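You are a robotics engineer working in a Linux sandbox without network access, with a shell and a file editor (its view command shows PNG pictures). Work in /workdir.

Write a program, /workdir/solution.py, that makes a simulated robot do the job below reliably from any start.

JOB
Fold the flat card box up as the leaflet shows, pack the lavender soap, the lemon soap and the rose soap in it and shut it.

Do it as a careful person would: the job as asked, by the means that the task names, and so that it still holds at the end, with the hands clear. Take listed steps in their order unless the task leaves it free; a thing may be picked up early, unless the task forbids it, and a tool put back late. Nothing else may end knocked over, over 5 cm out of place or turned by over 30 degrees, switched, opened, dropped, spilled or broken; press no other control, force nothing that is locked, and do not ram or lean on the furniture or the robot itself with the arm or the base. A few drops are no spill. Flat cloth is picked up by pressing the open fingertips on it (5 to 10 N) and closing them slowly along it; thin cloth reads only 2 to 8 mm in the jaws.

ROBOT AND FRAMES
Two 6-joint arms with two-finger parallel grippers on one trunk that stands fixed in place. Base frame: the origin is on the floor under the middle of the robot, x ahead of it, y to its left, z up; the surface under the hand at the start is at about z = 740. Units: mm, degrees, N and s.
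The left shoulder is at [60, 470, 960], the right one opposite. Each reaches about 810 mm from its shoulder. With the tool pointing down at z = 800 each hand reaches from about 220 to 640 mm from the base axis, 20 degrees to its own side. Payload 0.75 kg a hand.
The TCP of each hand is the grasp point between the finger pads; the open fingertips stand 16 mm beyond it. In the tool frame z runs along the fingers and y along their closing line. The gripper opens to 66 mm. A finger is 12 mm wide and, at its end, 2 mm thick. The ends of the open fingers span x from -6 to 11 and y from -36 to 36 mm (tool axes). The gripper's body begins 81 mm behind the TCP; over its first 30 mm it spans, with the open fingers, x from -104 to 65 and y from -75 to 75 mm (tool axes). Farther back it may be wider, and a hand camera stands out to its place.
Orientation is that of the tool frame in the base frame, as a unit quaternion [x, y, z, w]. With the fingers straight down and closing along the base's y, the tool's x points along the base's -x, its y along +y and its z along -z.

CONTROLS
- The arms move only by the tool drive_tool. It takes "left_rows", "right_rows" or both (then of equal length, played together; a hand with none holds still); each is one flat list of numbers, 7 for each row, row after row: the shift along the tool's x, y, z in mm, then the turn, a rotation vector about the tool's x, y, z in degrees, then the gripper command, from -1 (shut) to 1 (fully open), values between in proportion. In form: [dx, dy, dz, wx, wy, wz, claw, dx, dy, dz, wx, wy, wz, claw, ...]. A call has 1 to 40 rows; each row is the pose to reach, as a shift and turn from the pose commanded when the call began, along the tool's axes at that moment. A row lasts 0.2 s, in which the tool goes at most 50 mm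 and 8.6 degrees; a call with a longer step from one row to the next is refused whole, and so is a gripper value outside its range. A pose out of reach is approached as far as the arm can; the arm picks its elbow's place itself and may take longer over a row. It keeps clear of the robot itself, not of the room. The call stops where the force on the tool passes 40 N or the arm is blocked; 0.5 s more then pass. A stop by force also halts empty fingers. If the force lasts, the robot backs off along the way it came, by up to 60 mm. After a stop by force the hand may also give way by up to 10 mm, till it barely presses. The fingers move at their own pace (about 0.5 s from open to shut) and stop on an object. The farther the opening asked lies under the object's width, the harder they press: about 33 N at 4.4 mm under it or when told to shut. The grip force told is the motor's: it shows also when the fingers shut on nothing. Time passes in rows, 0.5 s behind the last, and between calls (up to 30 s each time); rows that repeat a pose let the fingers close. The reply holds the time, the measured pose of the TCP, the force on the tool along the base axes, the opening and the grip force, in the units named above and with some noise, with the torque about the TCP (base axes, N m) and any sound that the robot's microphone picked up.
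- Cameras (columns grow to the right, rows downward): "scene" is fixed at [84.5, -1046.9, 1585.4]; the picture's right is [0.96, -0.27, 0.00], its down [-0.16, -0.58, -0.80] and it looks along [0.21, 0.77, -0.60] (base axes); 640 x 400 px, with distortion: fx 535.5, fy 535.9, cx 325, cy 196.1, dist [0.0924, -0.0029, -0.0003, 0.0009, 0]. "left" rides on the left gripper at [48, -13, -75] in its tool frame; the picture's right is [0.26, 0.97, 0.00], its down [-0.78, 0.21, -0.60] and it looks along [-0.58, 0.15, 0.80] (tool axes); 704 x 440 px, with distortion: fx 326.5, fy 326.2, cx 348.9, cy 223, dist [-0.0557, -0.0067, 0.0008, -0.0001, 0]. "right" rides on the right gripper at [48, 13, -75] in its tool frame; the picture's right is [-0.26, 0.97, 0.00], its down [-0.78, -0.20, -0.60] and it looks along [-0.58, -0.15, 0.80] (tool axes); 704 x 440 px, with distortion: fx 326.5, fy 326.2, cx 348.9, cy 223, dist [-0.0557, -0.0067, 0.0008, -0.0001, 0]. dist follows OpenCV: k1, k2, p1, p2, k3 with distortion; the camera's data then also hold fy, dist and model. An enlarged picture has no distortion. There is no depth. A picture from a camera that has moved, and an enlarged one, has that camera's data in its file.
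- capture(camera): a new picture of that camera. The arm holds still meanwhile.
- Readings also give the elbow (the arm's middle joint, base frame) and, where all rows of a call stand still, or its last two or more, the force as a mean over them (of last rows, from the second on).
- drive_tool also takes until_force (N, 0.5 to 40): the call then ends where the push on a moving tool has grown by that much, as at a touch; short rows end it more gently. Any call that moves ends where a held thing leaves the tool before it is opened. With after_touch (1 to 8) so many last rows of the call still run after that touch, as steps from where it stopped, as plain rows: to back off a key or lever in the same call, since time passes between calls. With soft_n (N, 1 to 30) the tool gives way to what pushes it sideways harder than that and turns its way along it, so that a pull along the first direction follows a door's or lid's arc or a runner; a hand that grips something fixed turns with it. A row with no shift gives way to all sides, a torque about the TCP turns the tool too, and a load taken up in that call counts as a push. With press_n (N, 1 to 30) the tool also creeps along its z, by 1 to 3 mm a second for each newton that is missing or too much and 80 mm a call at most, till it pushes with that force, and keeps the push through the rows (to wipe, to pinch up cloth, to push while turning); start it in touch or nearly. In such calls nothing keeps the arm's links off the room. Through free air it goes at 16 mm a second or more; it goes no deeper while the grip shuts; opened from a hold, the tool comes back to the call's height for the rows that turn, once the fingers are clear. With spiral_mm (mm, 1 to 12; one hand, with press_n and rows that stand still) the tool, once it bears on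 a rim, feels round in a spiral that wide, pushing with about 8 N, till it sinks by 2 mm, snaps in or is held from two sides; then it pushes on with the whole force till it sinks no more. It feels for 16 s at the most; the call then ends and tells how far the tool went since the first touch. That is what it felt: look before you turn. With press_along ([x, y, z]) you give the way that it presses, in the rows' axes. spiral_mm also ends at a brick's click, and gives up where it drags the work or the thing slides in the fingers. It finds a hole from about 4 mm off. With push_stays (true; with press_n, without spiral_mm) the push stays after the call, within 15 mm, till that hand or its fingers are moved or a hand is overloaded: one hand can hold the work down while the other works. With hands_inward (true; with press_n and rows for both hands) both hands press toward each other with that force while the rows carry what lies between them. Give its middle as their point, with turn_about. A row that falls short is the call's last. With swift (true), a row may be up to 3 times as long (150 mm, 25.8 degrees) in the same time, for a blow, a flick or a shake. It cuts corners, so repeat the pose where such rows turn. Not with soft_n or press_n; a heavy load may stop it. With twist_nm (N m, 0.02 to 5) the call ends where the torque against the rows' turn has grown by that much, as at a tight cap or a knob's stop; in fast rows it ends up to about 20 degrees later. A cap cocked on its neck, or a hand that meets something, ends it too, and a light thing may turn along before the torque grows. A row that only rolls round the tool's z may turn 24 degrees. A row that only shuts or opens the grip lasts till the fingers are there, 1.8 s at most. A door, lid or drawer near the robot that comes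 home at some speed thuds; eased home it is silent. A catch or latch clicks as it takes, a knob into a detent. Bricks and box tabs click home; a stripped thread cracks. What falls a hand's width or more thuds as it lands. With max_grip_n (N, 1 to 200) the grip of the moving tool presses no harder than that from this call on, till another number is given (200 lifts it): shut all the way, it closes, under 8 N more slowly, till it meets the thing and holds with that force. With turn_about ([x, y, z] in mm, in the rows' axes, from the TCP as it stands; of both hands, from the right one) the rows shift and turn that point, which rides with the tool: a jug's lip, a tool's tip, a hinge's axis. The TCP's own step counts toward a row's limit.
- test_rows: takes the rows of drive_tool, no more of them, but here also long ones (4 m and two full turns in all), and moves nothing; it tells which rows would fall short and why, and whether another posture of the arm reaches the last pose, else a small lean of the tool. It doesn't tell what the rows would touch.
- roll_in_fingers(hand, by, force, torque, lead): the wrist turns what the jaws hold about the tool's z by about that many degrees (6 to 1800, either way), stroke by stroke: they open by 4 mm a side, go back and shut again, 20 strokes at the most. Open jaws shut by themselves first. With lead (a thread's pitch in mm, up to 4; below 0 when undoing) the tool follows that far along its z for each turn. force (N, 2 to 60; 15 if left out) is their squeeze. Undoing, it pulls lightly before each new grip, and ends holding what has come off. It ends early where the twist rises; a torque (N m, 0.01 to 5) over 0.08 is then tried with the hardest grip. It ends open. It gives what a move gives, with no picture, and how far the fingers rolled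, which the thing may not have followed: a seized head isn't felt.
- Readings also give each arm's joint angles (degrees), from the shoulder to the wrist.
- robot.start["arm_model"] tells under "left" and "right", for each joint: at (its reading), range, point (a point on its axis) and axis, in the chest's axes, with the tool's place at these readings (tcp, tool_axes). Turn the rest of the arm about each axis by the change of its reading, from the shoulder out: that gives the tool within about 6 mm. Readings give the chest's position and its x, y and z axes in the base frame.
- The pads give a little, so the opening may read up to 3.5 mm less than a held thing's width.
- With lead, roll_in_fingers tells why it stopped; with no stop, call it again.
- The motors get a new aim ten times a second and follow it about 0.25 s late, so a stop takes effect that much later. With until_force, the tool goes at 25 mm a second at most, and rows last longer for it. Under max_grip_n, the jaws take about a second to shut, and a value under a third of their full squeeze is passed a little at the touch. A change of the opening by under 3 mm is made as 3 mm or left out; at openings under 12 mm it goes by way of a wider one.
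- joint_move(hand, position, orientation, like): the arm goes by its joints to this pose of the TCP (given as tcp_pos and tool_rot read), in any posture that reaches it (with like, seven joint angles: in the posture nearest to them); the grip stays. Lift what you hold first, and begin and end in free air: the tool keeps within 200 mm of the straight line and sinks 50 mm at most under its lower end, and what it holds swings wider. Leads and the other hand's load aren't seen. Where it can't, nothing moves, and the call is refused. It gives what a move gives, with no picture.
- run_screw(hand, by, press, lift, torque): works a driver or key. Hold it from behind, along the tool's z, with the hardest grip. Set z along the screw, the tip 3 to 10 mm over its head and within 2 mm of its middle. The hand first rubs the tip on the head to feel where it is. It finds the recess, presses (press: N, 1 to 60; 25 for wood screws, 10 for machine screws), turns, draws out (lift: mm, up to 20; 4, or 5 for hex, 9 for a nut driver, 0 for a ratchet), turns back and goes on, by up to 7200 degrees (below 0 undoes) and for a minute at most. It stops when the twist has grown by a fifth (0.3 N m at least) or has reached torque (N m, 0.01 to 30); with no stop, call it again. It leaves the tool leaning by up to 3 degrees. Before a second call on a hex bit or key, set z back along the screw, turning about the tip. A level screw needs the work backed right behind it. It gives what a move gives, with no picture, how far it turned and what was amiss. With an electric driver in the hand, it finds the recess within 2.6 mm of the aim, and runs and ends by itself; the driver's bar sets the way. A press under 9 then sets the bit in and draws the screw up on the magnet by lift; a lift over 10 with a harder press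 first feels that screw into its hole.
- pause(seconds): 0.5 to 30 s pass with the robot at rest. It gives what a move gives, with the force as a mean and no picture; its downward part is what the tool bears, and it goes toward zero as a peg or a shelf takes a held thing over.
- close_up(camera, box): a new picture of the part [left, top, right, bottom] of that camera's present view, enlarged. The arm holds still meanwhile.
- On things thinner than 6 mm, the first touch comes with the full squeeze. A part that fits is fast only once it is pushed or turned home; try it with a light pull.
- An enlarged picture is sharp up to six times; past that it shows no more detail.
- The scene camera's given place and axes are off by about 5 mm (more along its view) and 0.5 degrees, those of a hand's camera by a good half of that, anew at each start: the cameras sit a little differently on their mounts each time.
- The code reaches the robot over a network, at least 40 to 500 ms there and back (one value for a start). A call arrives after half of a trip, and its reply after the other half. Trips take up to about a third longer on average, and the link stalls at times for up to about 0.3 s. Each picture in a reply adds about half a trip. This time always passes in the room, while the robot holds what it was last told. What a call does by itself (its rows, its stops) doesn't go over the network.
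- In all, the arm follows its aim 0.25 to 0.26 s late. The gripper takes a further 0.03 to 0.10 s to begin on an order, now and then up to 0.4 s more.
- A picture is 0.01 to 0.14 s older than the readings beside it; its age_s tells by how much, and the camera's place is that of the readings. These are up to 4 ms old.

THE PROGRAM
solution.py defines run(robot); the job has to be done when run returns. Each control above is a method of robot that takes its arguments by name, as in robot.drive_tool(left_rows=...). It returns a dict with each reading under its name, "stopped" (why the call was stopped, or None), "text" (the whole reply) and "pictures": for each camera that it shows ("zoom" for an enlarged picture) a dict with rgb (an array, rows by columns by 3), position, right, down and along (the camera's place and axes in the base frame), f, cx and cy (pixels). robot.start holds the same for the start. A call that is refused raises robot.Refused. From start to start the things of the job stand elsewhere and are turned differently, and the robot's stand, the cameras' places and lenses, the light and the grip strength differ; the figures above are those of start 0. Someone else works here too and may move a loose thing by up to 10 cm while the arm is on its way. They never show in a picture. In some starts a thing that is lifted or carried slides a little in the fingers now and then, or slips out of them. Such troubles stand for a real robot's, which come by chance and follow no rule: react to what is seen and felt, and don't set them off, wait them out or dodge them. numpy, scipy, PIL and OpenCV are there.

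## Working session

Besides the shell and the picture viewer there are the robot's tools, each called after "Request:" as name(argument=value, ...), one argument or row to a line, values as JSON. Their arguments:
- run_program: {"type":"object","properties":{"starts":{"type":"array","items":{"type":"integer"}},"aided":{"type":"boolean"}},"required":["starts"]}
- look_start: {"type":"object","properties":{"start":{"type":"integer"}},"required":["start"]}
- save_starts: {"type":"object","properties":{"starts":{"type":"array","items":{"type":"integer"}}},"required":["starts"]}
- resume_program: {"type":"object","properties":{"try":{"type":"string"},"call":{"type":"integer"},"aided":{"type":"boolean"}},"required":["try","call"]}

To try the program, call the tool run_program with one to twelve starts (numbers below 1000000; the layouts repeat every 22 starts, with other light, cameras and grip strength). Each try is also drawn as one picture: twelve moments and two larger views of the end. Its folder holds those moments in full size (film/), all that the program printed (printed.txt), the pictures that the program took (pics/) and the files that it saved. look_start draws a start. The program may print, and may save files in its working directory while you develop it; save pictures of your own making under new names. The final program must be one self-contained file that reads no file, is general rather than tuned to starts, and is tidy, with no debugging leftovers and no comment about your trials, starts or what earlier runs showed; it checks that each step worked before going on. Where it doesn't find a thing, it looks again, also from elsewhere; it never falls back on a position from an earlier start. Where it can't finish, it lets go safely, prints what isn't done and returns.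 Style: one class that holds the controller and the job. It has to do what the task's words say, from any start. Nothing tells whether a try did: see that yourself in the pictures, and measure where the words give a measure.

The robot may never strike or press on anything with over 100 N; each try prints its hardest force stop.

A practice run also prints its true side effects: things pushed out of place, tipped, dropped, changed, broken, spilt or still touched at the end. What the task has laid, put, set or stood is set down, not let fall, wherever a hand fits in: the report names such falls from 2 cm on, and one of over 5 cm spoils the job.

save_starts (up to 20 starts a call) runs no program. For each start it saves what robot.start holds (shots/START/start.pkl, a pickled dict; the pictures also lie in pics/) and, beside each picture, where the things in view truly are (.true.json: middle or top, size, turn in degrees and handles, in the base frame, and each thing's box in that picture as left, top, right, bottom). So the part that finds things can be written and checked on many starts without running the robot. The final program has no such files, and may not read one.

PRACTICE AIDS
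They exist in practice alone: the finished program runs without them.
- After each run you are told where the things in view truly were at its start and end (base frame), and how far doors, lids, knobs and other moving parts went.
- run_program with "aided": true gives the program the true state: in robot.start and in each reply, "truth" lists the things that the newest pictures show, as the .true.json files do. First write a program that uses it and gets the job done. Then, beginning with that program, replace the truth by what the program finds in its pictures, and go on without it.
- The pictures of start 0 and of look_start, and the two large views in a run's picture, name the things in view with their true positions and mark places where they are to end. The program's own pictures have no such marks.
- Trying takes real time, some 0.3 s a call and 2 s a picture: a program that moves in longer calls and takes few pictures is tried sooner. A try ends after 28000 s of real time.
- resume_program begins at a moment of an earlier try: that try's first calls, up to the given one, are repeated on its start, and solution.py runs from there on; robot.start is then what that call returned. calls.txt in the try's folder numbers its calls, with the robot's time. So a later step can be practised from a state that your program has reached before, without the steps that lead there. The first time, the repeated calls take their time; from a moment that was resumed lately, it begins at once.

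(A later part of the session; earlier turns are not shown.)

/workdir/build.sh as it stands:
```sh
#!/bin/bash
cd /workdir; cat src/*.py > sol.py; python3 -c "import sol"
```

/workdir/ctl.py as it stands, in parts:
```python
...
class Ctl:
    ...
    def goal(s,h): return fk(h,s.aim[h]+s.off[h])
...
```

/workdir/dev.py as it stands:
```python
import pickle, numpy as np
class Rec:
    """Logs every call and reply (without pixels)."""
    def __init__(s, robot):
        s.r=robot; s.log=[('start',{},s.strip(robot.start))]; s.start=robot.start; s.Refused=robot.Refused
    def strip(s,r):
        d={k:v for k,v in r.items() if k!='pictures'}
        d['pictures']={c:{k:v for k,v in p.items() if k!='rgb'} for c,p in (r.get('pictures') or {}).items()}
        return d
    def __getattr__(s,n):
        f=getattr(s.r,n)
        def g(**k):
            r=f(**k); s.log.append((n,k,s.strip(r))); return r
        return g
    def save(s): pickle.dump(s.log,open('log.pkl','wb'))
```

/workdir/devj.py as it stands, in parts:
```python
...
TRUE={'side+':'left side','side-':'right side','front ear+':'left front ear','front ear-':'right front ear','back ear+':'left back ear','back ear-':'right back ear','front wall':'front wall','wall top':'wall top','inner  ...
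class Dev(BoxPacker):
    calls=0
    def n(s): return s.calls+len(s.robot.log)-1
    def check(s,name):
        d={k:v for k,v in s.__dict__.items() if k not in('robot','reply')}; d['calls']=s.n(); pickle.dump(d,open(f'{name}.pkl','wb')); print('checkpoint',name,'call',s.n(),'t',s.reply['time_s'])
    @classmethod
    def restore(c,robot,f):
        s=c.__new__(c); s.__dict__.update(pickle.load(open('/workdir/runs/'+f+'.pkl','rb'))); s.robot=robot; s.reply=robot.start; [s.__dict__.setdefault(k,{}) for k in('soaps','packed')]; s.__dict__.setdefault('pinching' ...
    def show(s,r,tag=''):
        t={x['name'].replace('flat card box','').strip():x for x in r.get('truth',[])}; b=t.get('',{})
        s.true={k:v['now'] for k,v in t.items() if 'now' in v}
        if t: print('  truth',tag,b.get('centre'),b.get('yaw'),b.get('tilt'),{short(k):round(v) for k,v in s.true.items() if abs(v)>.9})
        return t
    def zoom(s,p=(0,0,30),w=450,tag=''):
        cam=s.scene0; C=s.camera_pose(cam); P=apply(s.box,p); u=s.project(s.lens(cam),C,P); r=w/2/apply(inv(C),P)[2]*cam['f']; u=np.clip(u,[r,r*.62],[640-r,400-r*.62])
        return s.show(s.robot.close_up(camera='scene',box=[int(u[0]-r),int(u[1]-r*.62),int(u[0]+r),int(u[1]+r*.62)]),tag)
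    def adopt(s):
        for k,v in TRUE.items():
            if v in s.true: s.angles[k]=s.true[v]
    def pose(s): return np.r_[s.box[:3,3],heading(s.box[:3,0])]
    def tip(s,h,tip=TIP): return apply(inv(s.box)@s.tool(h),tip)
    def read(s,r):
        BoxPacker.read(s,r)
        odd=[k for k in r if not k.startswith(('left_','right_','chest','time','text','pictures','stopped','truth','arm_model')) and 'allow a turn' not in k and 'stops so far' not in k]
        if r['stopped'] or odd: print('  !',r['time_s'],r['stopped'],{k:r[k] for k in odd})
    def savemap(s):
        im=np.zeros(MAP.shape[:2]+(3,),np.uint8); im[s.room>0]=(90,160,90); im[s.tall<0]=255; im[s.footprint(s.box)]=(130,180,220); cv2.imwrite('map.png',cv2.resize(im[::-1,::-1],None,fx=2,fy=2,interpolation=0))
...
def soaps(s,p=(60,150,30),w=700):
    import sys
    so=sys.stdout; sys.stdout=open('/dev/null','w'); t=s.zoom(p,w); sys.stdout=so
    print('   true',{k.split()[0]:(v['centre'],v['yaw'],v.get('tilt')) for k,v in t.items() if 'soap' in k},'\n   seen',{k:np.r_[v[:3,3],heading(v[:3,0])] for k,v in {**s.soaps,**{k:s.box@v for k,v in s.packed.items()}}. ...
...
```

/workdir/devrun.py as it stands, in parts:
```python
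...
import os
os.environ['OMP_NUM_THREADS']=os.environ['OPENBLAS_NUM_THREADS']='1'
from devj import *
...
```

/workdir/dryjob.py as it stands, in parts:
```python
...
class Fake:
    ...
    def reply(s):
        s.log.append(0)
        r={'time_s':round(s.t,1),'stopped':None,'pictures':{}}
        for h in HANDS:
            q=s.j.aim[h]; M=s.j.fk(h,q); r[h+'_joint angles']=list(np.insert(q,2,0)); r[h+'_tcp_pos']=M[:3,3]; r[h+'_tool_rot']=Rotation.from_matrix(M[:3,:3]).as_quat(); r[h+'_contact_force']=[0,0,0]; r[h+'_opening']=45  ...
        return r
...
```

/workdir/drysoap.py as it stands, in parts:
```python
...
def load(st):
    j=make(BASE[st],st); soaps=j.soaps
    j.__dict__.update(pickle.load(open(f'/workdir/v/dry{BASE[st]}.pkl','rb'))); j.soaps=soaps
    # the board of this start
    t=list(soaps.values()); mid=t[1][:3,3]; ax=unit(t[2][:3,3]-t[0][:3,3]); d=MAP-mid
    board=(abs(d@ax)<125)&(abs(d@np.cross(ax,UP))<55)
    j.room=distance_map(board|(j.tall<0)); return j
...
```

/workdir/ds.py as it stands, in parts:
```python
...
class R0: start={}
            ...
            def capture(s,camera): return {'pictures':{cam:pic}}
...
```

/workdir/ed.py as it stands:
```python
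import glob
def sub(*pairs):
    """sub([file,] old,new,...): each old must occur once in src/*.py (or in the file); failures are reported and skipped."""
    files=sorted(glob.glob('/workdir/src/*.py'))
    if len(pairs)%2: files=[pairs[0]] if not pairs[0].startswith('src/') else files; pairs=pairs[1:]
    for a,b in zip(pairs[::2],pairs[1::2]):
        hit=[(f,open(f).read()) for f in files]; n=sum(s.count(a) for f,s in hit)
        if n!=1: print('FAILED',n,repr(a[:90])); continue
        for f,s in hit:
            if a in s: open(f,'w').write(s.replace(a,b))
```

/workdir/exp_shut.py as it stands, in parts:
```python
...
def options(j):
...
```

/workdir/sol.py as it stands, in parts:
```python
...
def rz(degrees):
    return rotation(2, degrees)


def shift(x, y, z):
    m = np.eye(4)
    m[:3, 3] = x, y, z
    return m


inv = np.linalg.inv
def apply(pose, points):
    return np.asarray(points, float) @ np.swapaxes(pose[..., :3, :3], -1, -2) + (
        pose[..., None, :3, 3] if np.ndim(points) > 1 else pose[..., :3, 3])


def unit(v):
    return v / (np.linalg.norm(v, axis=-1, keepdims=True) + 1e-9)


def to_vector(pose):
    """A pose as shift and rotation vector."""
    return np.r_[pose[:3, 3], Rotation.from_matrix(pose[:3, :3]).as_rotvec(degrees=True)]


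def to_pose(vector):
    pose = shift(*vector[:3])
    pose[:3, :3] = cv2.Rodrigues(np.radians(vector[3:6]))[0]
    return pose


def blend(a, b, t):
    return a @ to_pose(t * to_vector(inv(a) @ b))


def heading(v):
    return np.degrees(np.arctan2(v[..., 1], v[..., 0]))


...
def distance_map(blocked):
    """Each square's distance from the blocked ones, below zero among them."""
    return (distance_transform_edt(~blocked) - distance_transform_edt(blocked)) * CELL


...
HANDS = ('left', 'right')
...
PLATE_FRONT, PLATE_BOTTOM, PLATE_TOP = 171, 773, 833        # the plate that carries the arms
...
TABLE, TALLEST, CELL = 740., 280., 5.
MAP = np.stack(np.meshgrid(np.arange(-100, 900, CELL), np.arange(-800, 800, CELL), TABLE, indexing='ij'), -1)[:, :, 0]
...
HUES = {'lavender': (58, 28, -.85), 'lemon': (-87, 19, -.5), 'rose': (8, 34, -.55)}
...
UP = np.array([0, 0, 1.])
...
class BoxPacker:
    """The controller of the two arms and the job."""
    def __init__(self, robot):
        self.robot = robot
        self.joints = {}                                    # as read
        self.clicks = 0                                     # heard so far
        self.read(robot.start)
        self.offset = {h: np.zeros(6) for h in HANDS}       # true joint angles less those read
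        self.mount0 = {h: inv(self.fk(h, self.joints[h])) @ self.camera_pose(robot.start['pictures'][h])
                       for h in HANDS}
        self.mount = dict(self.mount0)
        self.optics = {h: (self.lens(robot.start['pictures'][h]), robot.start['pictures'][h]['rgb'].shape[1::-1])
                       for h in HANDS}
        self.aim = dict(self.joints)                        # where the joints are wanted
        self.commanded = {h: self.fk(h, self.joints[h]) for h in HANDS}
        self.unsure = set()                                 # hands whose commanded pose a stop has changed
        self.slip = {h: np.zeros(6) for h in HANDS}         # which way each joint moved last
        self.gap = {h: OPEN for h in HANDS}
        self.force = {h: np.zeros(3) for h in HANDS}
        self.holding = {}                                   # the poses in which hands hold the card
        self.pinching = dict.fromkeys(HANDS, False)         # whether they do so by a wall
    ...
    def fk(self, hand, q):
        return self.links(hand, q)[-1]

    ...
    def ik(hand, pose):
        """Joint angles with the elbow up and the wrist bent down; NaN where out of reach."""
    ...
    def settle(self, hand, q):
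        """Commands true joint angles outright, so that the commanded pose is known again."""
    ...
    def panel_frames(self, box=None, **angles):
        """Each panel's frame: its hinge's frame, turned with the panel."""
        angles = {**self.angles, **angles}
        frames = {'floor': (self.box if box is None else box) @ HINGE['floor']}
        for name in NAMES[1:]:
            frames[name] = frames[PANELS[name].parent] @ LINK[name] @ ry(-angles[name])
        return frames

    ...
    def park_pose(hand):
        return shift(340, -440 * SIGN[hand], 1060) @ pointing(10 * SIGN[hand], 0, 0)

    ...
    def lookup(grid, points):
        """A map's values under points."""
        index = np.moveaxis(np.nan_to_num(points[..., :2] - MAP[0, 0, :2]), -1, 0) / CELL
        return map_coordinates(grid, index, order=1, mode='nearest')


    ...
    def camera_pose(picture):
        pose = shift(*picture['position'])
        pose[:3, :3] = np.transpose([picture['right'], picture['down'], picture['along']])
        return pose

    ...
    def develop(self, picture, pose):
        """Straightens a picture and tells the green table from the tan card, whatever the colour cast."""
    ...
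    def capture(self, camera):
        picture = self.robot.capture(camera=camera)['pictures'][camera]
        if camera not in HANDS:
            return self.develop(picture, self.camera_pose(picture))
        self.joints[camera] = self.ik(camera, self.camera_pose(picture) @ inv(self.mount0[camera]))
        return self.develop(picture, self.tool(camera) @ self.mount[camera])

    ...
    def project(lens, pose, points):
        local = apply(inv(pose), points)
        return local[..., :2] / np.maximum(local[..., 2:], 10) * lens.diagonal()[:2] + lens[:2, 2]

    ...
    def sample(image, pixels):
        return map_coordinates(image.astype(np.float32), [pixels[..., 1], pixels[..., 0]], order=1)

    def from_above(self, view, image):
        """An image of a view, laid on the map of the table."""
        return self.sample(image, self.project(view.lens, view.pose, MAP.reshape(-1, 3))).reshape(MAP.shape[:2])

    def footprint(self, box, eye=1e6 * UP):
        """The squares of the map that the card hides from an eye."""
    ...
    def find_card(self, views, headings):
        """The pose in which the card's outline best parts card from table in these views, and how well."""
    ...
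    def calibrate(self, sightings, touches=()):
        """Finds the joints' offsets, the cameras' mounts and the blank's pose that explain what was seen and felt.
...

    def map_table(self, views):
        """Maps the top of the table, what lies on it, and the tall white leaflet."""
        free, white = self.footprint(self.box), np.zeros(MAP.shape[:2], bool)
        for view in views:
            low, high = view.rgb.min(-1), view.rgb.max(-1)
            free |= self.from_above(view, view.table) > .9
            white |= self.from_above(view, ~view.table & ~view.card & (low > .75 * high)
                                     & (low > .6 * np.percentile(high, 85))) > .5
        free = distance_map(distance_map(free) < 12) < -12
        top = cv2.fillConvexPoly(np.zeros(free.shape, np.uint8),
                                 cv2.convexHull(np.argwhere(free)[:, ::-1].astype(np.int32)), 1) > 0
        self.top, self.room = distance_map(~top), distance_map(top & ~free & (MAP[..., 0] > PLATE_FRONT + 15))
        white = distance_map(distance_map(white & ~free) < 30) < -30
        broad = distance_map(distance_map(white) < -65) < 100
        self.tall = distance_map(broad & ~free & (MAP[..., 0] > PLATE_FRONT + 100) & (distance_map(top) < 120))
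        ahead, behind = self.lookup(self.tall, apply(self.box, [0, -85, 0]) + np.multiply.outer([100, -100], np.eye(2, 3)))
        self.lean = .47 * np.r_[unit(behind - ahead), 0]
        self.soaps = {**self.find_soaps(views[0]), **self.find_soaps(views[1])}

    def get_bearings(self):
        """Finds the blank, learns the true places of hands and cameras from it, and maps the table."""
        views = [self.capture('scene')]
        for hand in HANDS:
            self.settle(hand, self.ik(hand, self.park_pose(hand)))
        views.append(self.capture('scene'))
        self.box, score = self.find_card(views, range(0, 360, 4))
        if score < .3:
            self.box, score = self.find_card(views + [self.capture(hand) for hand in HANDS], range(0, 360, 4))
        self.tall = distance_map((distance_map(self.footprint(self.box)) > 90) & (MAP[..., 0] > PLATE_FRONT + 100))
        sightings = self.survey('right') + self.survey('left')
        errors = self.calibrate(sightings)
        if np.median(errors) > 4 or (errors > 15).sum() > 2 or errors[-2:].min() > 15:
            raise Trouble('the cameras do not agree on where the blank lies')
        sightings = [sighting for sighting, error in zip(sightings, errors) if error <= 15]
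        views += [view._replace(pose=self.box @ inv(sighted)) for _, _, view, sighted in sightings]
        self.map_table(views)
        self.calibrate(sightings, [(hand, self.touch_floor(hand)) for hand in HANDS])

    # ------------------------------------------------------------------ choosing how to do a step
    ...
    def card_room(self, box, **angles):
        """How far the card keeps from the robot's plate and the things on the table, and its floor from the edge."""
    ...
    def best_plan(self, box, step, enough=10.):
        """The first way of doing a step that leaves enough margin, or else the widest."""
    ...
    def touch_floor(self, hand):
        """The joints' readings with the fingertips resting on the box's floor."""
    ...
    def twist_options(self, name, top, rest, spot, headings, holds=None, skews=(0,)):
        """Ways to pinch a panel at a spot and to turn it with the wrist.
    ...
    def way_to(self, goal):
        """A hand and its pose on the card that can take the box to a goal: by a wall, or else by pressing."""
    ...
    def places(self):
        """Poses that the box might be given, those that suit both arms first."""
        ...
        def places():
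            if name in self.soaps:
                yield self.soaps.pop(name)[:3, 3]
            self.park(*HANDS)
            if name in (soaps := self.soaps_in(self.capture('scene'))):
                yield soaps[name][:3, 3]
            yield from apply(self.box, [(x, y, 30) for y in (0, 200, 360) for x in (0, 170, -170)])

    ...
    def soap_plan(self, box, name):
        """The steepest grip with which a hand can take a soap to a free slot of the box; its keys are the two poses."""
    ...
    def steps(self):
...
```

View /workdir/v/s.png

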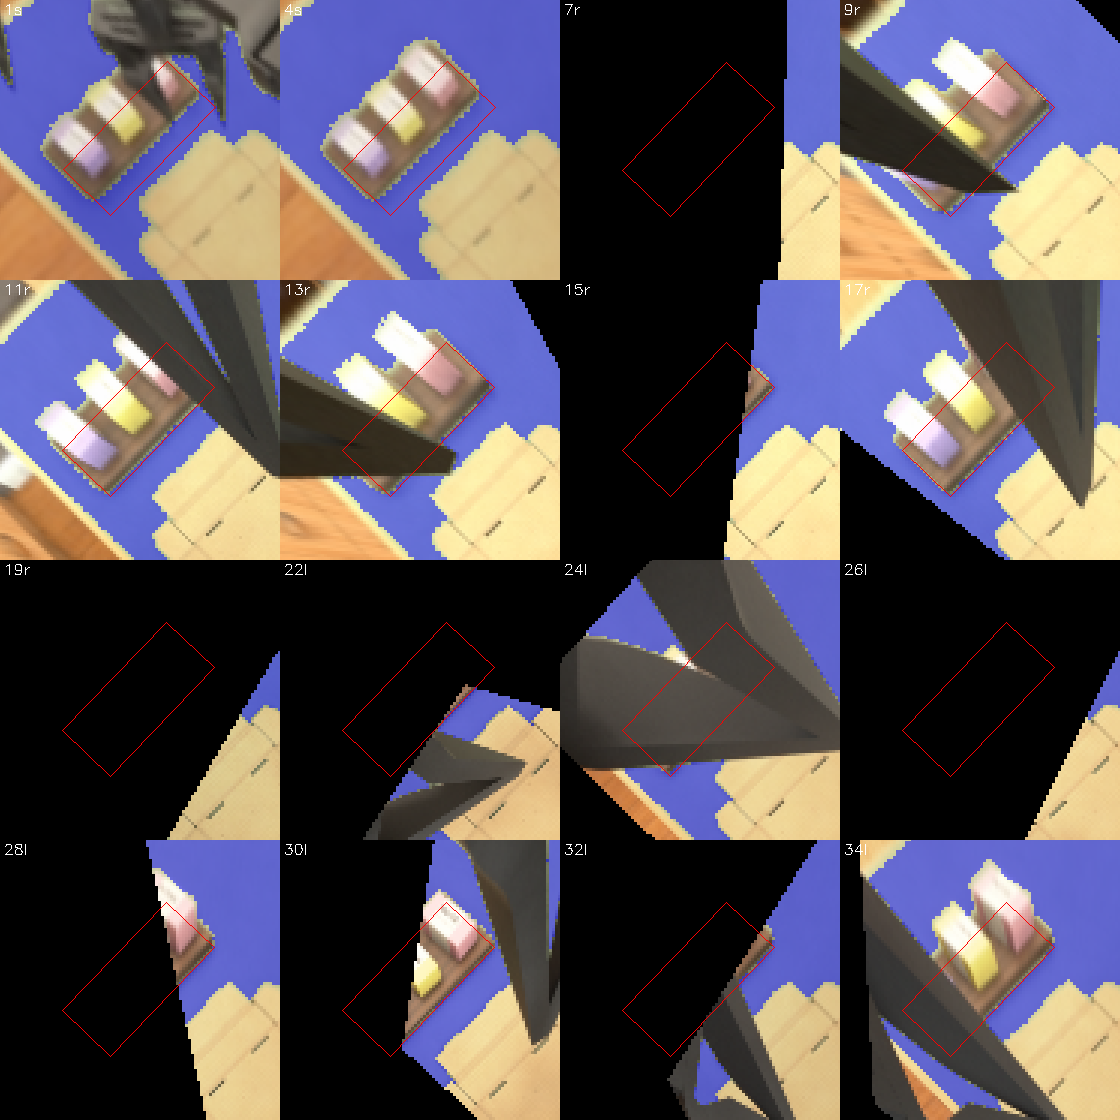

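```bash
cd /workdir && cat > /tmp/e.py <<'EOF'
from ed import sub
sub('''        if camera not in HANDS:
            return self.develop(picture, self.camera_pose(picture))
''','''        if camera not in HANDS:
            return self.develop(picture, self.camera_pose(picture) @ self.squint)
''',
'''        self.mount = dict(self.mount0)
''','''        self.mount = dict(self.mount0)
        self.squint = np.eye(4)                             # how the scene camera is turned from its given axes
''',
'''        return self.sample(image, self.project(view.lens, view.pose, MAP.reshape(-1, 3))).reshape(MAP.shape[:2])
''','''        points = MAP.reshape(-1, 3) + (self.box[2, 3] - TABLE) * UP
        return self.sample(image, self.project(view.lens, view.pose, points)).reshape(MAP.shape[:2])
''',
'''    def map_table(self, views):
        """Maps the top of the table, what lies on it, and the tall white leaflet."""
        free, white = self.footprint(self.box), np.zeros(MAP.shape[:2], bool)
''','''    def map_table(self, scenes, sightings):
        """Aims the scene camera by the blank, and maps the table's top, what lies on it, and the tall white leaflet."""
        sighted, _ = self.find_card(scenes, [heading(self.box[:3, 0])])
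        seen, true = unit(apply(inv(scenes[0].pose), [sighted[:3, 3], self.box[:3, 3]]))
        self.squint = to_pose(np.r_[0, 0, 0, np.degrees(np.cross(seen, true))])
        views = ([view._replace(pose=view.pose @ self.squint) for view in scenes]
                 + [view._replace(pose=self.fk(h, q + self.offset[h]) @ self.mount[h]) for h, q, view, _ in sightings])
        free, white = self.footprint(self.box), np.zeros(MAP.shape[:2], bool)
''',
'''        free = distance_map(distance_map(free) < 12) < -12
''','''        free |= distance_map(distance_map(free) > 12) > 20
''',
'''        views = [self.capture('scene')]
        for hand in HANDS:
            self.settle(hand, self.ik(hand, self.park_pose(hand)))
        views.append(self.capture('scene'))
        self.box, score = self.find_card(views, range(0, 360, 4))
        if score < .3:
            self.box, score = self.find_card(views + [self.capture(hand) for hand in HANDS], range(0, 360, 4))
''','''        self.squint = np.eye(4)
        scenes = [self.capture('scene')]
        for hand in HANDS:
            self.settle(hand, self.ik(hand, self.park_pose(hand)))
        scenes.append(self.capture('scene'))
        self.box, score = self.find_card(scenes, range(0, 360, 4))
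        if score < .3:
            self.box, score = self.find_card(scenes + [self.capture(hand) for hand in HANDS], range(0, 360, 4))
''',
'''        views += [view._replace(pose=self.box @ inv(sighted)) for _, _, view, sighted in sightings]
        self.map_table(views)
        self.calibrate(sightings, [(hand, self.touch_floor(hand)) for hand in HANDS])
''','''        self.map_table(scenes, sightings)
        self.calibrate(sightings, [(hand, self.touch_floor(hand)) for hand in HANDS])
        self.map_table(scenes, sightings)
''')
EOF
python3 /tmp/e.py; ./build.sh; sed -i "s/dict(looker='left',load=None,again=0)/dict(looker='left',load=None,again=0,squint=np.eye(4))/" devj.py; sed -i "s/^class Dev(BoxPacker):/class Dev(BoxPacker):\n    squint=np.eye(4)/" devj.py
cat > remap.py <<'EOF'
"""Re-does map_table for a run; returns the state with the new maps."""
from ds import *
def remap(run):
    log=pickle.load(open(f'/workdir/runs/{run}/log.pkl','rb')); T={}
    for n,k,r in log[:45]:
        for x in r.get('truth',[]): T.setdefault(x['name'],x)
    sc,si=[],[]
    for i,f,cam,j,v,t in views(run,first=0):
        if i>=j.calls: break
        if cam=='scene': sc.append(v._replace(pose=v.pose@inv(j.squint)))
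        else: si.append((cam,j.joints[cam],v,None))
        last=j
    j=last; j.map_table(sc[:2],si); return j,T
if __name__=='__main__':
  import sys
  ims=[]
  for d in sorted(glob.glob('/workdir/runs/%s_*'%sys.argv[1])):
    j,t=remap(d.split('/')[-1])
    b=t['flat card box']; B=shift(*b['centre'][:2],0)@rz(b['yaw']+180); M=j.box.copy(); M[2,3]=0
    s=t['soap board']; S=M@inv(B)@shift(*s['centre'][:2],0)@rz(s['yaw']); sz=np.array(s['size'][:2])/2
    pts=apply(S,[(x*sz[0],y*sz[1],0) for x,y in ((1,1),(1,0),(1,-1),(0,-1),(-1,-1),(-1,0),(-1,1),(0,1))])
    print(d[-3:],j.lookup(j.room,pts),to_vector(j.squint)[3:],{k[:3]:(v[:2,3]-apply(M@inv(B),t[k+' soap']['centre'])[:2]).round().tolist() for k,v in j.soaps.items()},flush=True)
    j.savemap(); ims.append(cv2.imread('map.png')[::2,::2])
  while len(ims)%3: ims.append(ims[0]*0)
  cv2.imwrite('v/s.png',np.vstack([np.hstack(ims[k:k+3]) for k in range(0,len(ims),3)]))
EOF
python3 remap.py 070
```

```text
132 [ 5.  -4.7 -0.7 -5.2  6.5 -1.3  3.5 -6.6] [-0.3 -0.3  0. ] {'lem': [2.0, 1.0], 'ros': [-0.0, 1.0], 'lav': [1.0, 2.0]}
133 [  6.5   5.    6.1  -4.3   5.8 -11.2  -0.3   2.2] [-0.9  0.3 -0. ] {'lem': [-11.0, -13.0], 'lav': [-9.0, -12.0], 'ros': [-12.0, -14.0]}
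134 [ 8.6 -4.4  4.3 -4.9  5.6  4.9  9.3 -3.6] [0.7 0.1 0. ] {'lav': [-5.0, -3.0], 'lem': [-4.0, -3.0], 'ros': [-5.0, -2.0]}
135 [  7.3  -2.8   6.2 -11.5   3.7  -7.5  -4.1  -4.8] [-0.4 -0.8  0. ] {'lav': [-1.0, 6.0], 'ros': [1.0, 7.0], 'lem': [1.0, 6.0]}
138 [ 4.3  5.5  8.1 -3.2 -2.  -6.5  5.5  0.4] [ 0.1 -0.3 -0. ] {'ros': [-1.0, 4.0], 'lav': [-5.0, 5.0], 'lem': [-4.0, 4.0]}
139 [ 6.1  1.5  8.9 -7.5  3.3 -2.6  9.   5.7] [ 0.3 -0.2 -0. ] {'lav': [-7.0, 6.0], 'ros': [-6.0, 8.0], 'lem': [-6.0, 7.0]}Traceback (most recent call last):
  File "/workdir/remap.py", line 20, in <module>
    s=t['soap board']; S=M@inv(B)@shift(*s['centre'][:2],0)@rz(s['yaw']); sz=np.array(s['size'][:2])/2
      ~^^^^^^^^^^^^^^
KeyError: 'soap board'
```

View /workdir/v/s.png

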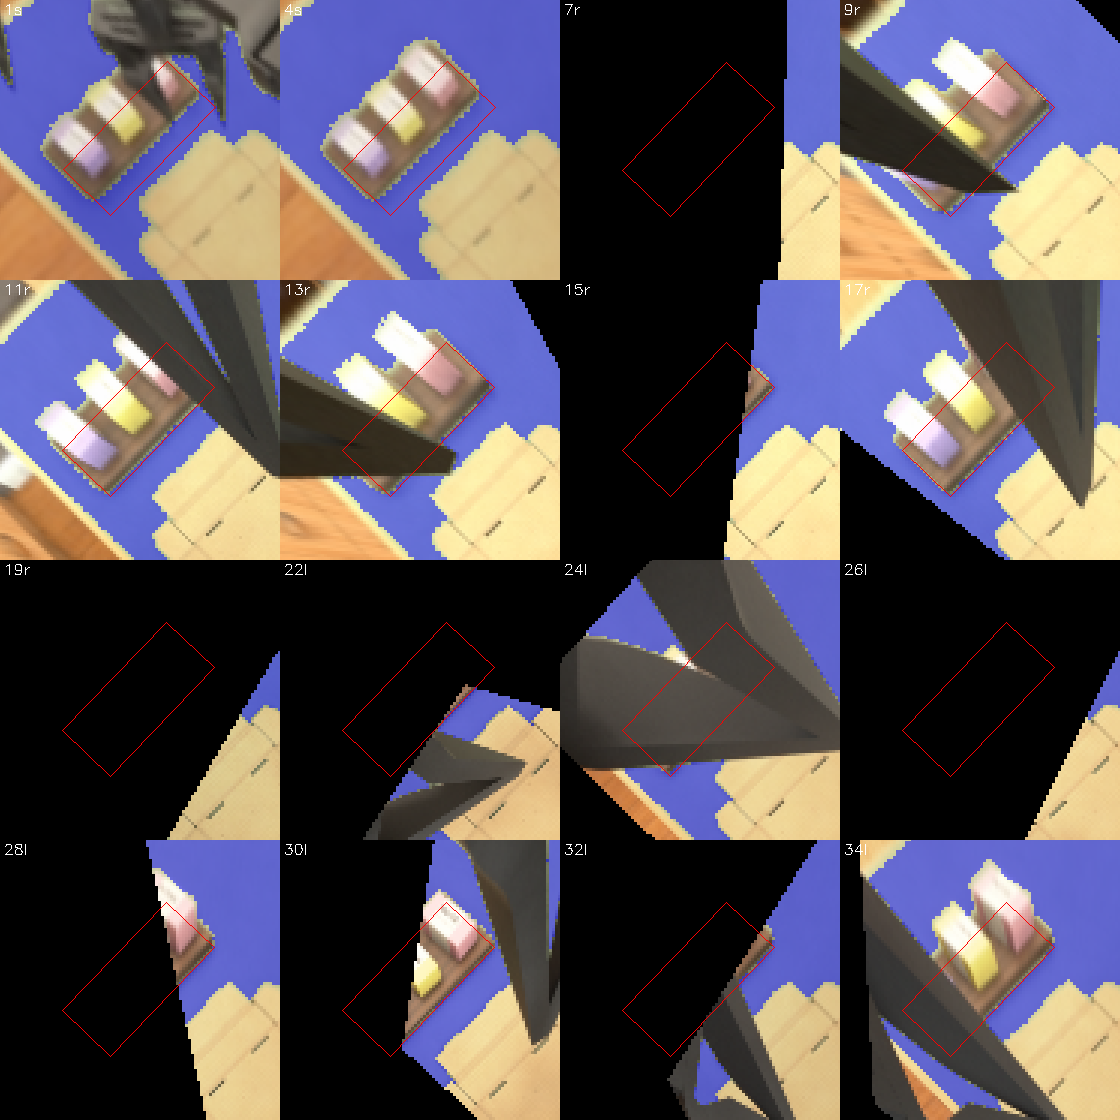

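```bash
cd /workdir && python3 - <<'EOF'
import json,glob
for s in range(22):
    t=json.load(open(f'/workdir/shots/{s}/pics/000_scene.true.json')); t=t if isinstance(t,list) else t['things']
    print(s,[(x['name'],x.get('size'),x['centre']) for x in t if not x['name'].startswith('flat card') and not x['name'].endswith(' soap') and 'leaflet' not in x['name']])
EOF
python3 - <<'EOF'
import pickle
log=pickle.load(open('/workdir/runs/070_start140/log.pkl','rb'))
print({x['name'] for n,k,r in log for x in r.get('truth',[]) if not x['name'].startswith('flat')})
EOF
```

```text
0 [('soap board', [110.0, 250.0, 10.0], [316.0, 281.0, 745.0])]
1 []
2 [('soap board', [110.0, 250.0, 10.0], [568.0, 134.0, 745.0])]
3 [('soap board', [110.0, 250.0, 10.0], [315.0, 317.0, 745.0])]
4 []
5 [('soap board', [110.0, 250.0, 10.0], [329.0, 324.0, 745.0])]
6 [('soap board', [110.0, 250.0, 10.0], [475.0, 41.0, 745.0])]
7 [('soap board', [110.0, 250.0, 10.0], [505.0, 42.0, 745.0])]
8 []
9 [('soap board', [110.0, 250.0, 10.0], [575.0, 114.0, 745.0])]
10 []
11 [('soap board', [110.0, 250.0, 10.0], [504.0, 68.0, 745.0])]
12 [('soap board', [110.0, 250.0, 10.0], [507.0, 44.0, 745.0])]
13 []
14 [('soap board', [110.0, 250.0, 10.0], [301.0, 261.0, 745.0])]
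15 [('soap board', [110.0, 250.0, 10.0], [486.0, 60.0, 745.0])]
16 []
17 [('soap board', [110.0, 250.0, 10.0], [494.0, 58.0, 745.0])]
18 []
19 [('soap board', [110.0, 250.0, 10.0], [579.0, 132.0, 745.0])]
20 []
21 [('soap board', [110.0, 250.0, 10.0], [326.0, 317.0, 745.0])]
{'lemon soap', 'soap board', 'card box leaflet', 'lavender soap', 'rose soap'}
```

```bash
cd /workdir && sed -i "s/for n,k,r in log\[:45\]:/for n,k,r in log:/" remap.py && python3 remap.py 070 | tail -6
```

```text
140 [ 8.7  5.1  8.   4.2 10.1  3.4  7.6 -6.1] [-0.5  0.3  0. ] {'lav': [1.0, -3.0], 'lem': [-0.0, -2.0]}
142 [ 8.1  4.1  7.4  1.7  8.2 -3.6  3.3  0.6] [-0.5  0.   0. ] {'lem': [3.0, -2.0], 'lav': [4.0, -2.0], 'ros': [1.0, -3.0]}
143 [ 9.3  2.3  6.5 -5.9 -2.6 -3.2  2.5 -2.6] [0.1 0.6 0. ] {'ros': [-6.0, 3.0], 'lem': [-7.0, 1.0], 'lav': [-7.0, 1.0]}
145 [11.6 -4.3  1.8 -5.9 -4.6 -9.6  6.6  5.8] [-0.  -0.1 -0. ] {'ros': [-6.0, 4.0], 'lem': [-7.0, 3.0], 'lav': [-6.0, 1.0]}
146 [  9.4  -0.7   7.5   9.2  10.9 -37.9  -6.   -3.6] [-0.4  0.1  0. ] {'lav': [-6.0, -1.0]}
149 [  4.2   2.7   6.  -11.9  -5.5  -6.6  -1.1   0.8] [-0.  -0.1  0. ] {'ros': [-3.0, 10.0], 'lem': [-4.0, 8.0], 'lav': [-6.0, 7.0]}
```

View /workdir/v/s.png

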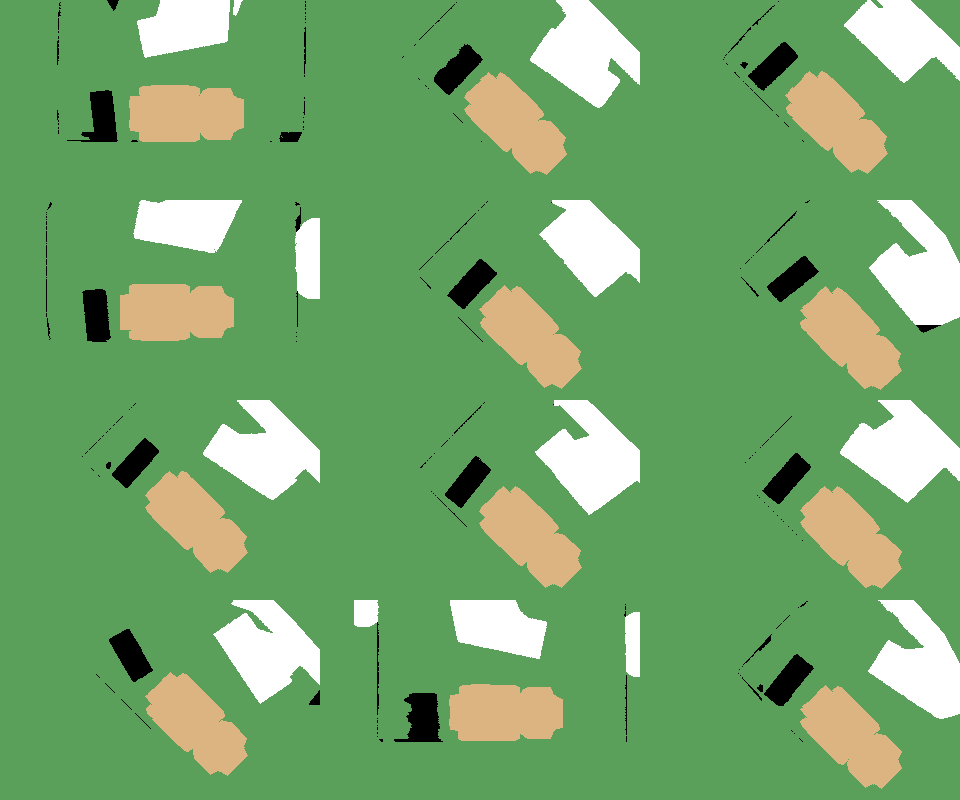

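```bash
cd /workdir && cat > /tmp/e.py <<'EOF'
from ed import sub
sub('''        free |= distance_map(distance_map(free) > 12) > 20
''','''        free = ~solid(~free)
''',
'''distance_map(top & ~free & (MAP[..., 0] > PLATE_FRONT + 15))''','''distance_map(solid(top & ~free) & (MAP[..., 0] > PLATE_FRONT + 15))''',
'''# The arms.
''','''def solid(blocked):
    """The blocked squares without specks and slivers."""
    return blocked & (distance_map(distance_map(blocked) < -17) < 25)


# The arms.
''',
'''        boxes, best = [blend(self.box, goal, t) for t in np.linspace(0, 1, 5)], (3., None, None)
        if min(map(self.card_room, boxes[1:])) < min(5, self.card_room(self.box)):
            return None
''','''        boxes, best = [blend(self.box, goal, t) for t in np.linspace(0, 1, 17)], (3., None, None)
        if min(map(self.card_room, boxes[1:])) < min(7, self.card_room(self.box) - 1):
            return None
''',
"self.panel_frames(box), 14)[2] for box in boxes], axis=0).clip(max=10)","self.panel_frames(box), 14)[2] for box in boxes[::4]], axis=0).clip(max=10)")
EOF
python3 /tmp/e.py; ./build.sh; cat > dry2.py <<'EOF'
"""dry2.py "runs" seeds: whole job against a kinematic stand-in on a run's own (re-made) maps, with noise in the carries."""
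import os; os.environ['OMP_NUM_THREADS']=os.environ['OPENBLAS_NUM_THREADS']='1'
from dryjob import Fake,Dry,Refused
from remap import *
import io,contextlib,sys
class D2(Dry):
    def perform(s,p):
        print('%s%s%.0f'%('.'.join(SH[h] for h in p.hinges[-1:]) or 'seat',p.hand[0].upper(),p.margin),end=' ')
        Dev.perform(s,p)
        s.box=s.box@shift(*s.rng.normal(size=2)*1.5,0)@rz(s.rng.normal()*.4)
    def carry(s,h,g,goal):
        print('(%s %.0f,%.0f,%.0f)'%(h[0],*goal[:2,3],heading(goal[:3,0])),end=' '); sol.BoxPacker.carry.__get__(s)(h,g,goal); s.box=s.box@shift(*s.rng.normal(size=2)*2.5,0)@rz(s.rng.normal()*.7)
    def slide(s,h,g,goal):
        print('(slide %s %.0f,%.0f)'%(h[0],*goal[:2,3]),end=' '); sol.BoxPacker.slide(s,h,g,goal)
    def drag(s,h,hold,w,f): print('[drag %s %.0f]'%(h[0],np.linalg.norm(w)),end=' '); return sol.BoxPacker.drag(s,h,hold,w,f)
    def fetch_soap(s,n):
        print('%s%.0f'%(n[:3],s.soap_plan(s.box,n).margin),end=' '); sol.BoxPacker.fetch_soap(s,n)
    def attempt(s,step,tries=4): return sol.BoxPacker.attempt(s,step,tries)
def state(run):
    f=f'/workdir/v/st_{run}.pkl'
    if not os.path.exists(f):
        j,t=remap(run); b=t['flat card box']; B=shift(*b['centre'][:2],0)@rz(b['yaw']+180); M=j.box.copy(); M[2,3]=0
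        j.soaps={k:M@inv(B)@shift(*t[k+' soap']['centre'][:2],j.box[2,3]+32)@rz(t[k+' soap']['yaw']) for k in HUES}
        pickle.dump({k:v for k,v in j.__dict__.items() if k not in('robot','reply')},open(f,'wb'))
    return pickle.load(open(f,'rb'))
def make(run,seed,cls=D2):
    j=cls.__new__(cls); j.__dict__.update(state(run)); j.robot=Fake(); j.robot.j=j; j.reply=j.robot.reply(); j.rng=np.random.default_rng(seed); j.random=np.random.default_rng(seed)
    for k,v in dict(looker='left',load=None,again=0,unsure=set()).items(): j.__dict__.setdefault(k,v)
    return j
def work(a):
    out=io.StringIO(); t=time.process_time()
    with contextlib.redirect_stdout(out):
        j=make(*a); ok=True
        try:
            for n,(name,step) in enumerate(j.steps()):
                if n and not j.attempt(step): ok=False; print('FAILED',name); break
                if n and not ok: break
                pickle.dump({k:v for k,v in j.__dict__.items() if k not in('robot','reply')},open(f'/workdir/v/d_{a[0][-3:]}_{a[1]}.pkl','wb')) if n<STOP else None
        except Exception: print(traceback.format_exc()[-600:])
    return '%s/%d cpu %.0f: '%(a[0][-3:],a[1],time.process_time()-t)+out.getvalue().replace('Trouble: there is no place for the box where the hands can work on it\n','NOPLACE ').replace('\n',' | ')
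STOP=99
if __name__=='__main__':
    import multiprocessing as mp
    runs=[sorted(glob.glob(f'/workdir/runs/0[67][80]_start{s}'))[-1].split('/')[-1] for s in eval(sys.argv[1])]
    with mp.Pool(2) as p:
        for t in p.imap(work,[(r,s) for s in eval(sys.argv[2]) for r in runs]): print(t,flush=True)
EOF
grep -n "^_carry\|Dev.carry,\|^_drag\|Dev.drag=" devj.py; time timeout 570 python3 dry2.py "(138,139,142,143,149,122)" "(0,)"
```

```text
75:_carry,_slide=Dev.carry,Dev.slide
78:Dev.carry,Dev.slide=carry,slide
79:_drag=Dev.drag
81:Dev.drag=drag
138/0 cpu 50: s+R10 (r 355,-220,-45) s-L4 fe+R4 (r 340,-220,-9) be+R10 fe-R9 (r 325,-120,26) be-R10 (l 310,-140,14) fwL10 iwL10 seatL10 bwR10 w-R7 (l 325,-100,3) w+R10 flapR10 lav8 lem8 ros6 lidR10 
139/0 cpu 55: s+R10 (r 355,-220,-34) s-L4 fe+R9 be+R8 (r 385,-240,-46) be-R8 (r 310,-180,-23) fe-L10 fwL10 iwL10 seatL6 (l 340,-80,1) bwR10 (l 340,-60,15) w-R10 NOPLACE NOPLACE NOPLACE NOPLACE FAILED fold a wing of the lid | 
142/0 cpu 83: s+R10 (r 355,-180,-32) s-L8 fe+R9 fe-L9 be+R6 (r 385,-220,-45) be-R10 (r 340,-180,-21) fwL9 iwL6 seatL10 (l 340,-80,3) bwR10 (l 340,-80,16) w-R10 NOPLACE NOPLACE NOPLACE NOPLACE FAILED fold a wing of the lid | 
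143/0 cpu 52: s+R10 (r 355,-180,-33) s-L8 fe+R9 fe-L8 be+R5 (r 385,-200,-34) be-R10 (r 295,-120,-10) fwL10 iwL10 seatL10 (l 340,-80,2) bwR10 (l 340,-80,15) w-R10 (l 340,-160,-20) w+R10 (l 355,-80,-7) flapR10 lav7 lem7 [drag l 120] ros5 lidR10 
149/0 cpu 73: s+R10 (r 355,-180,-45) s-L6 fe+R4 (l 340,-180,-9) fe-R10 be+R10 (r 400,-220,-34) be-R10 (r 340,-180,-10) fwL10 iwL7 seatL5 (l 340,-80,2) bwR10 (l 340,-80,15) w-R10 (l 325,-80,-7) w+R10 flapR10 lav11 lem8 ros6 lidR10 
122/0 cpu 48: s+R10 (r 355,-180,-34) s-L8 fe+R9 fe-L8 be+R5 (r 400,-220,-34) be-R10 (r 310,-160,-10) fwL10 iwL10 seatL10 (l 340,-80,2) bwR10 (l 325,-80,15) w-R10 (l 310,-100,-8) w+R9 flapR10 lav11 lem6 ros4 lidR10 
real	3m20.113s
user	5m46.241s
sys	0m14.363s
```

```bash
cd /workdir && cat > /tmp/a.py <<'EOF'
import sys; sys.path.insert(0,'/workdir')
from dry2 import *
def ld(n):
    j=D2.__new__(D2); j.__dict__.update(pickle.load(open(f'/workdir/v/d_{n}.pkl','rb'))); j.robot=Fake(); j.robot.j=j; return j
if __name__=='__main__':
  for n in ('139_0','142_0'):
    j=ld(n); name='wing+'; print(j.pose(),j.angles['back wall'],j.angles['lid'])
    step=Step(j.twist_options(name,{name:160},{name:90},(27,58),(48,55,62)),[name,'flap','lid'],['back wall',name]); res=[]; n=0
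    for g in j.places():
        c=j.card_room(g)
        if c>6:
            n+=1; p=j.best_plan(g,step)
            if p.margin>0: res.append((round(p.margin),*g[:2,3].astype(int).tolist(),round(heading(g[:3,0])),round(c),p.hand[0],n,bool(j.way_to(g))))
    print(n,sorted(res)[::-1][:25])
EOF
time python3 /tmp/a.py; cp /tmp/a.py ld.py
```

```text
[341.7 -55.3 742.9  15.6] 36.0 5.0
194 []
[341.6 -75.2 741.5  17.1] 36.0 5.0
214 [(6, 370, -60, -31, 7, 'r', 71, False), (4, 370, -80, -31, 16, 'r', 86, False), (1, 385, -80, -31, 15, 'r', 96, False), (0, 340, -100, -19, 18, 'r', 52, True)]
real	0m10.063s
user	0m9.337s
sys	0m0.180s
```

```bash
cd /workdir && cat > /tmp/a.py <<'EOF'
import sys; sys.path.insert(0,'/workdir')
from ld import *
j=ld('139_0'); name='wing+'
step=Step(j.twist_options(name,{name:160},{name:90},(27,58),(48,55,62)),[name,'flap','lid'],['back wall',name])
for g in ((340,-80,0),(340,-100,-20),(325,-60,-8),(340,-60,15)):
    G=shift(*g[:2],j.box[2,3])@rz(g[2]); print(g,'card',j.card_room(G))
    for o in (0,1): why(j,G,step.options[o][0],step.moving)
j.savemap()
im=cv2.imread('map.png'); cv2.imwrite('v/s.png',im)
EOF
python3 /tmp/a.py | grep -A3 "^right\|^(" | grep -v "^left\|^--" | cut -c1-130 | head -70
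```

```text
(340, -80, 0) card 15.60057758383509
  robot [-99 -99 -99 -99 -99 -99 -99 -99 -99 -99 -99 -99 -99 -99 -99 -99 -99 -99] 
  env [-99 -99 -99 -99 -99 -99 -99 -99 -99 -99 -99 -99 -99 -99 -99 -99 -99 -99] 
right ease [ 3 12 12 12 18 29 44 63 46 23 -1  4  4  3 31 57 57 64] 
  robot [58 58 58 58 58 58 58 58 58 58 58 58 58 58 58 58 58 58] 
  env [-59 -40 -40 -40  19  56  58  58  58  58  58  58  58  58  58  58  58  58] 
  panels [-59 -40 -40 -40  19  56  58  58  58  58  56  28  28  58  58  58  58  58] [  5.9  43.9  67.9  29.7 107.2 147. ]
right ease [ 2 12 12 12 17 28 44 62 46 23 -2  4  4  2 31 57 57 64] 
  robot [58 58 58 58 58 58 58 58 58 58 58 58 58 58 58 58 58 58] 
  env [-61 -42 -42 -42  19  57  58  58  58  58  58  58  58  58  58  58  58  58] 
  panels [-61 -42 -42 -42  19  57  58  58  58  58  51  -8  -8  56  58  58  58  58] [  6.2  44.8  66.5  30.  107.5 -32.5]
(340, -100, -20) card 15.727290070915501
  robot [-99 -99 -99 -99 -99 -99 -99 -99 -99 -99 -99 -99 -99 -99 -99 -99 -99 -99] 
  env [-99 -99 -99 -99 -99 -99 -99 -99 -99 -99 -99 -99 -99 -99 -99 -99 -99 -99] 
right ease [29 36 36 36 41 50 61 56 41 25 10  8  8 12 30 48 48 58] 
  robot [58 58 58 58 58 58 58 58 58 58 58 11 11 58 58 58 58 58] 
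  env [-42 -14 -14 -14  35  58  58  58  58  58  58  11  11  58  58  58  58  58] 
  panels [-42 -14 -14 -14  35  58  58  58  58  58  56  11  11  58  58  58  58  58] [ -4.3  22.1 107.8  34.5  87.4 144.6]
right ease [29 36 36 36 41 49 60 56 41 25 11 10 10 13 30 48 48 58] 
  robot [58 58 58 58 58 58 58 58 58 58 58 12 12 58 58 58 58 58] 
  env [-45 -17 -17 -17  33  58  58  58  58  58  58  12  12  58  58  58  58  58] 
  panels [-45 -17 -17 -17  33  58  58  58  58  58  51  -8  -8  56  58  58  58  58] [ -3.9  22.8 106.8  34.7  87.5 -35.1]
(325, -60, -8) card -1.0366978630540502
  robot [-99 -99 -99 -99 -99 -99 -99 -99 -99 -99 -99 -99 -99 -99 -99 -99 -99 -99] 
  env [-99 -99 -99 -99 -99 -99 -99 -99 -99 -99 -99 -99 -99 -99 -99 -99 -99 -99] 
right ease [ 20  27  27  27  32  41  54  61  42  22   0 -21 -21   4  29  52  52  61] 
  robot [58 58 58 58 58 58 58 58 58 58 58 51 51 58 58 58 58 58] 
  env [-29  -4  -4  -4  51  58  58  58  58  58  58  51  51  58  58  58  58  58] 
  panels [-29  -4  -4  -4  51  58  58  58  58  58  56  28  28  58  58  58  58  58] [  5.4  32.2  89.8  33.2  95.1 147.4]
right ease [ 20  27  27  27  32  41  53  61  43  22   1 -17 -17   4  29  52  52  61] 
  robot [58 58 58 58 58 58 58 58 58 58 58 50 50 58 58 58 58 58] 
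  env [-31  -6  -6  -6  51  58  58  58  58  58  58  50  50  58  58  58  58  58] 
  panels [-31  -6  -6  -6  51  58  58  58  58  58  51  -8  -8  56  58  58  58  58] [  5.7  33.   88.6  33.4  95.3 -32.2]
(340, -60, 15) card 13.845192502058778
  robot [-99 -99 -99 -99 -99 -99 -99 -99 -99 -99 -99 -99 -99 -99 -99 -99 -99 -99] 
  env [-99 -99 -99 -99 -99 -99 -99 -99 -99 -99 -99 -99 -99 -99 -99 -99 -99 -99] 
right ease [-99 -99 -99 -99 -99  -5  25  50  55  31  11  14  14  13  39  62  62  54] 
  robot [-99 -99 -99 -99 -99  58  58  58  58  58  58  58  58  58  58  58  58  58] 
  env [-99 -99 -99 -99 -99  58  58  58  58  58  58  58  58  58  58  58  58  58] 
  panels [-99 -99 -99 -99 -99  58  58  58  58  58  56  28  28  58  58  58  58  58] [13.9  nan  nan  nan  nan  nan]
right ease [-99 -99 -99 -99 -99 -18  25  49  55  31  10  14  14  13  39  62  62  54] 
  robot [-99 -99 -99 -99 -99  58  58  58  58  58  58  58  58  58  58  58  58  58] 
  env [-99 -99 -99 -99 -99  58  58  58  58  58  58  58  58  58  58  58  58  58] 
  panels [-99 -99 -99 -99 -99  58  58  58  58  58  51  -8  -8  56  58  58  58  58] [14.2  nan  nan  nan  nan  nan]
```

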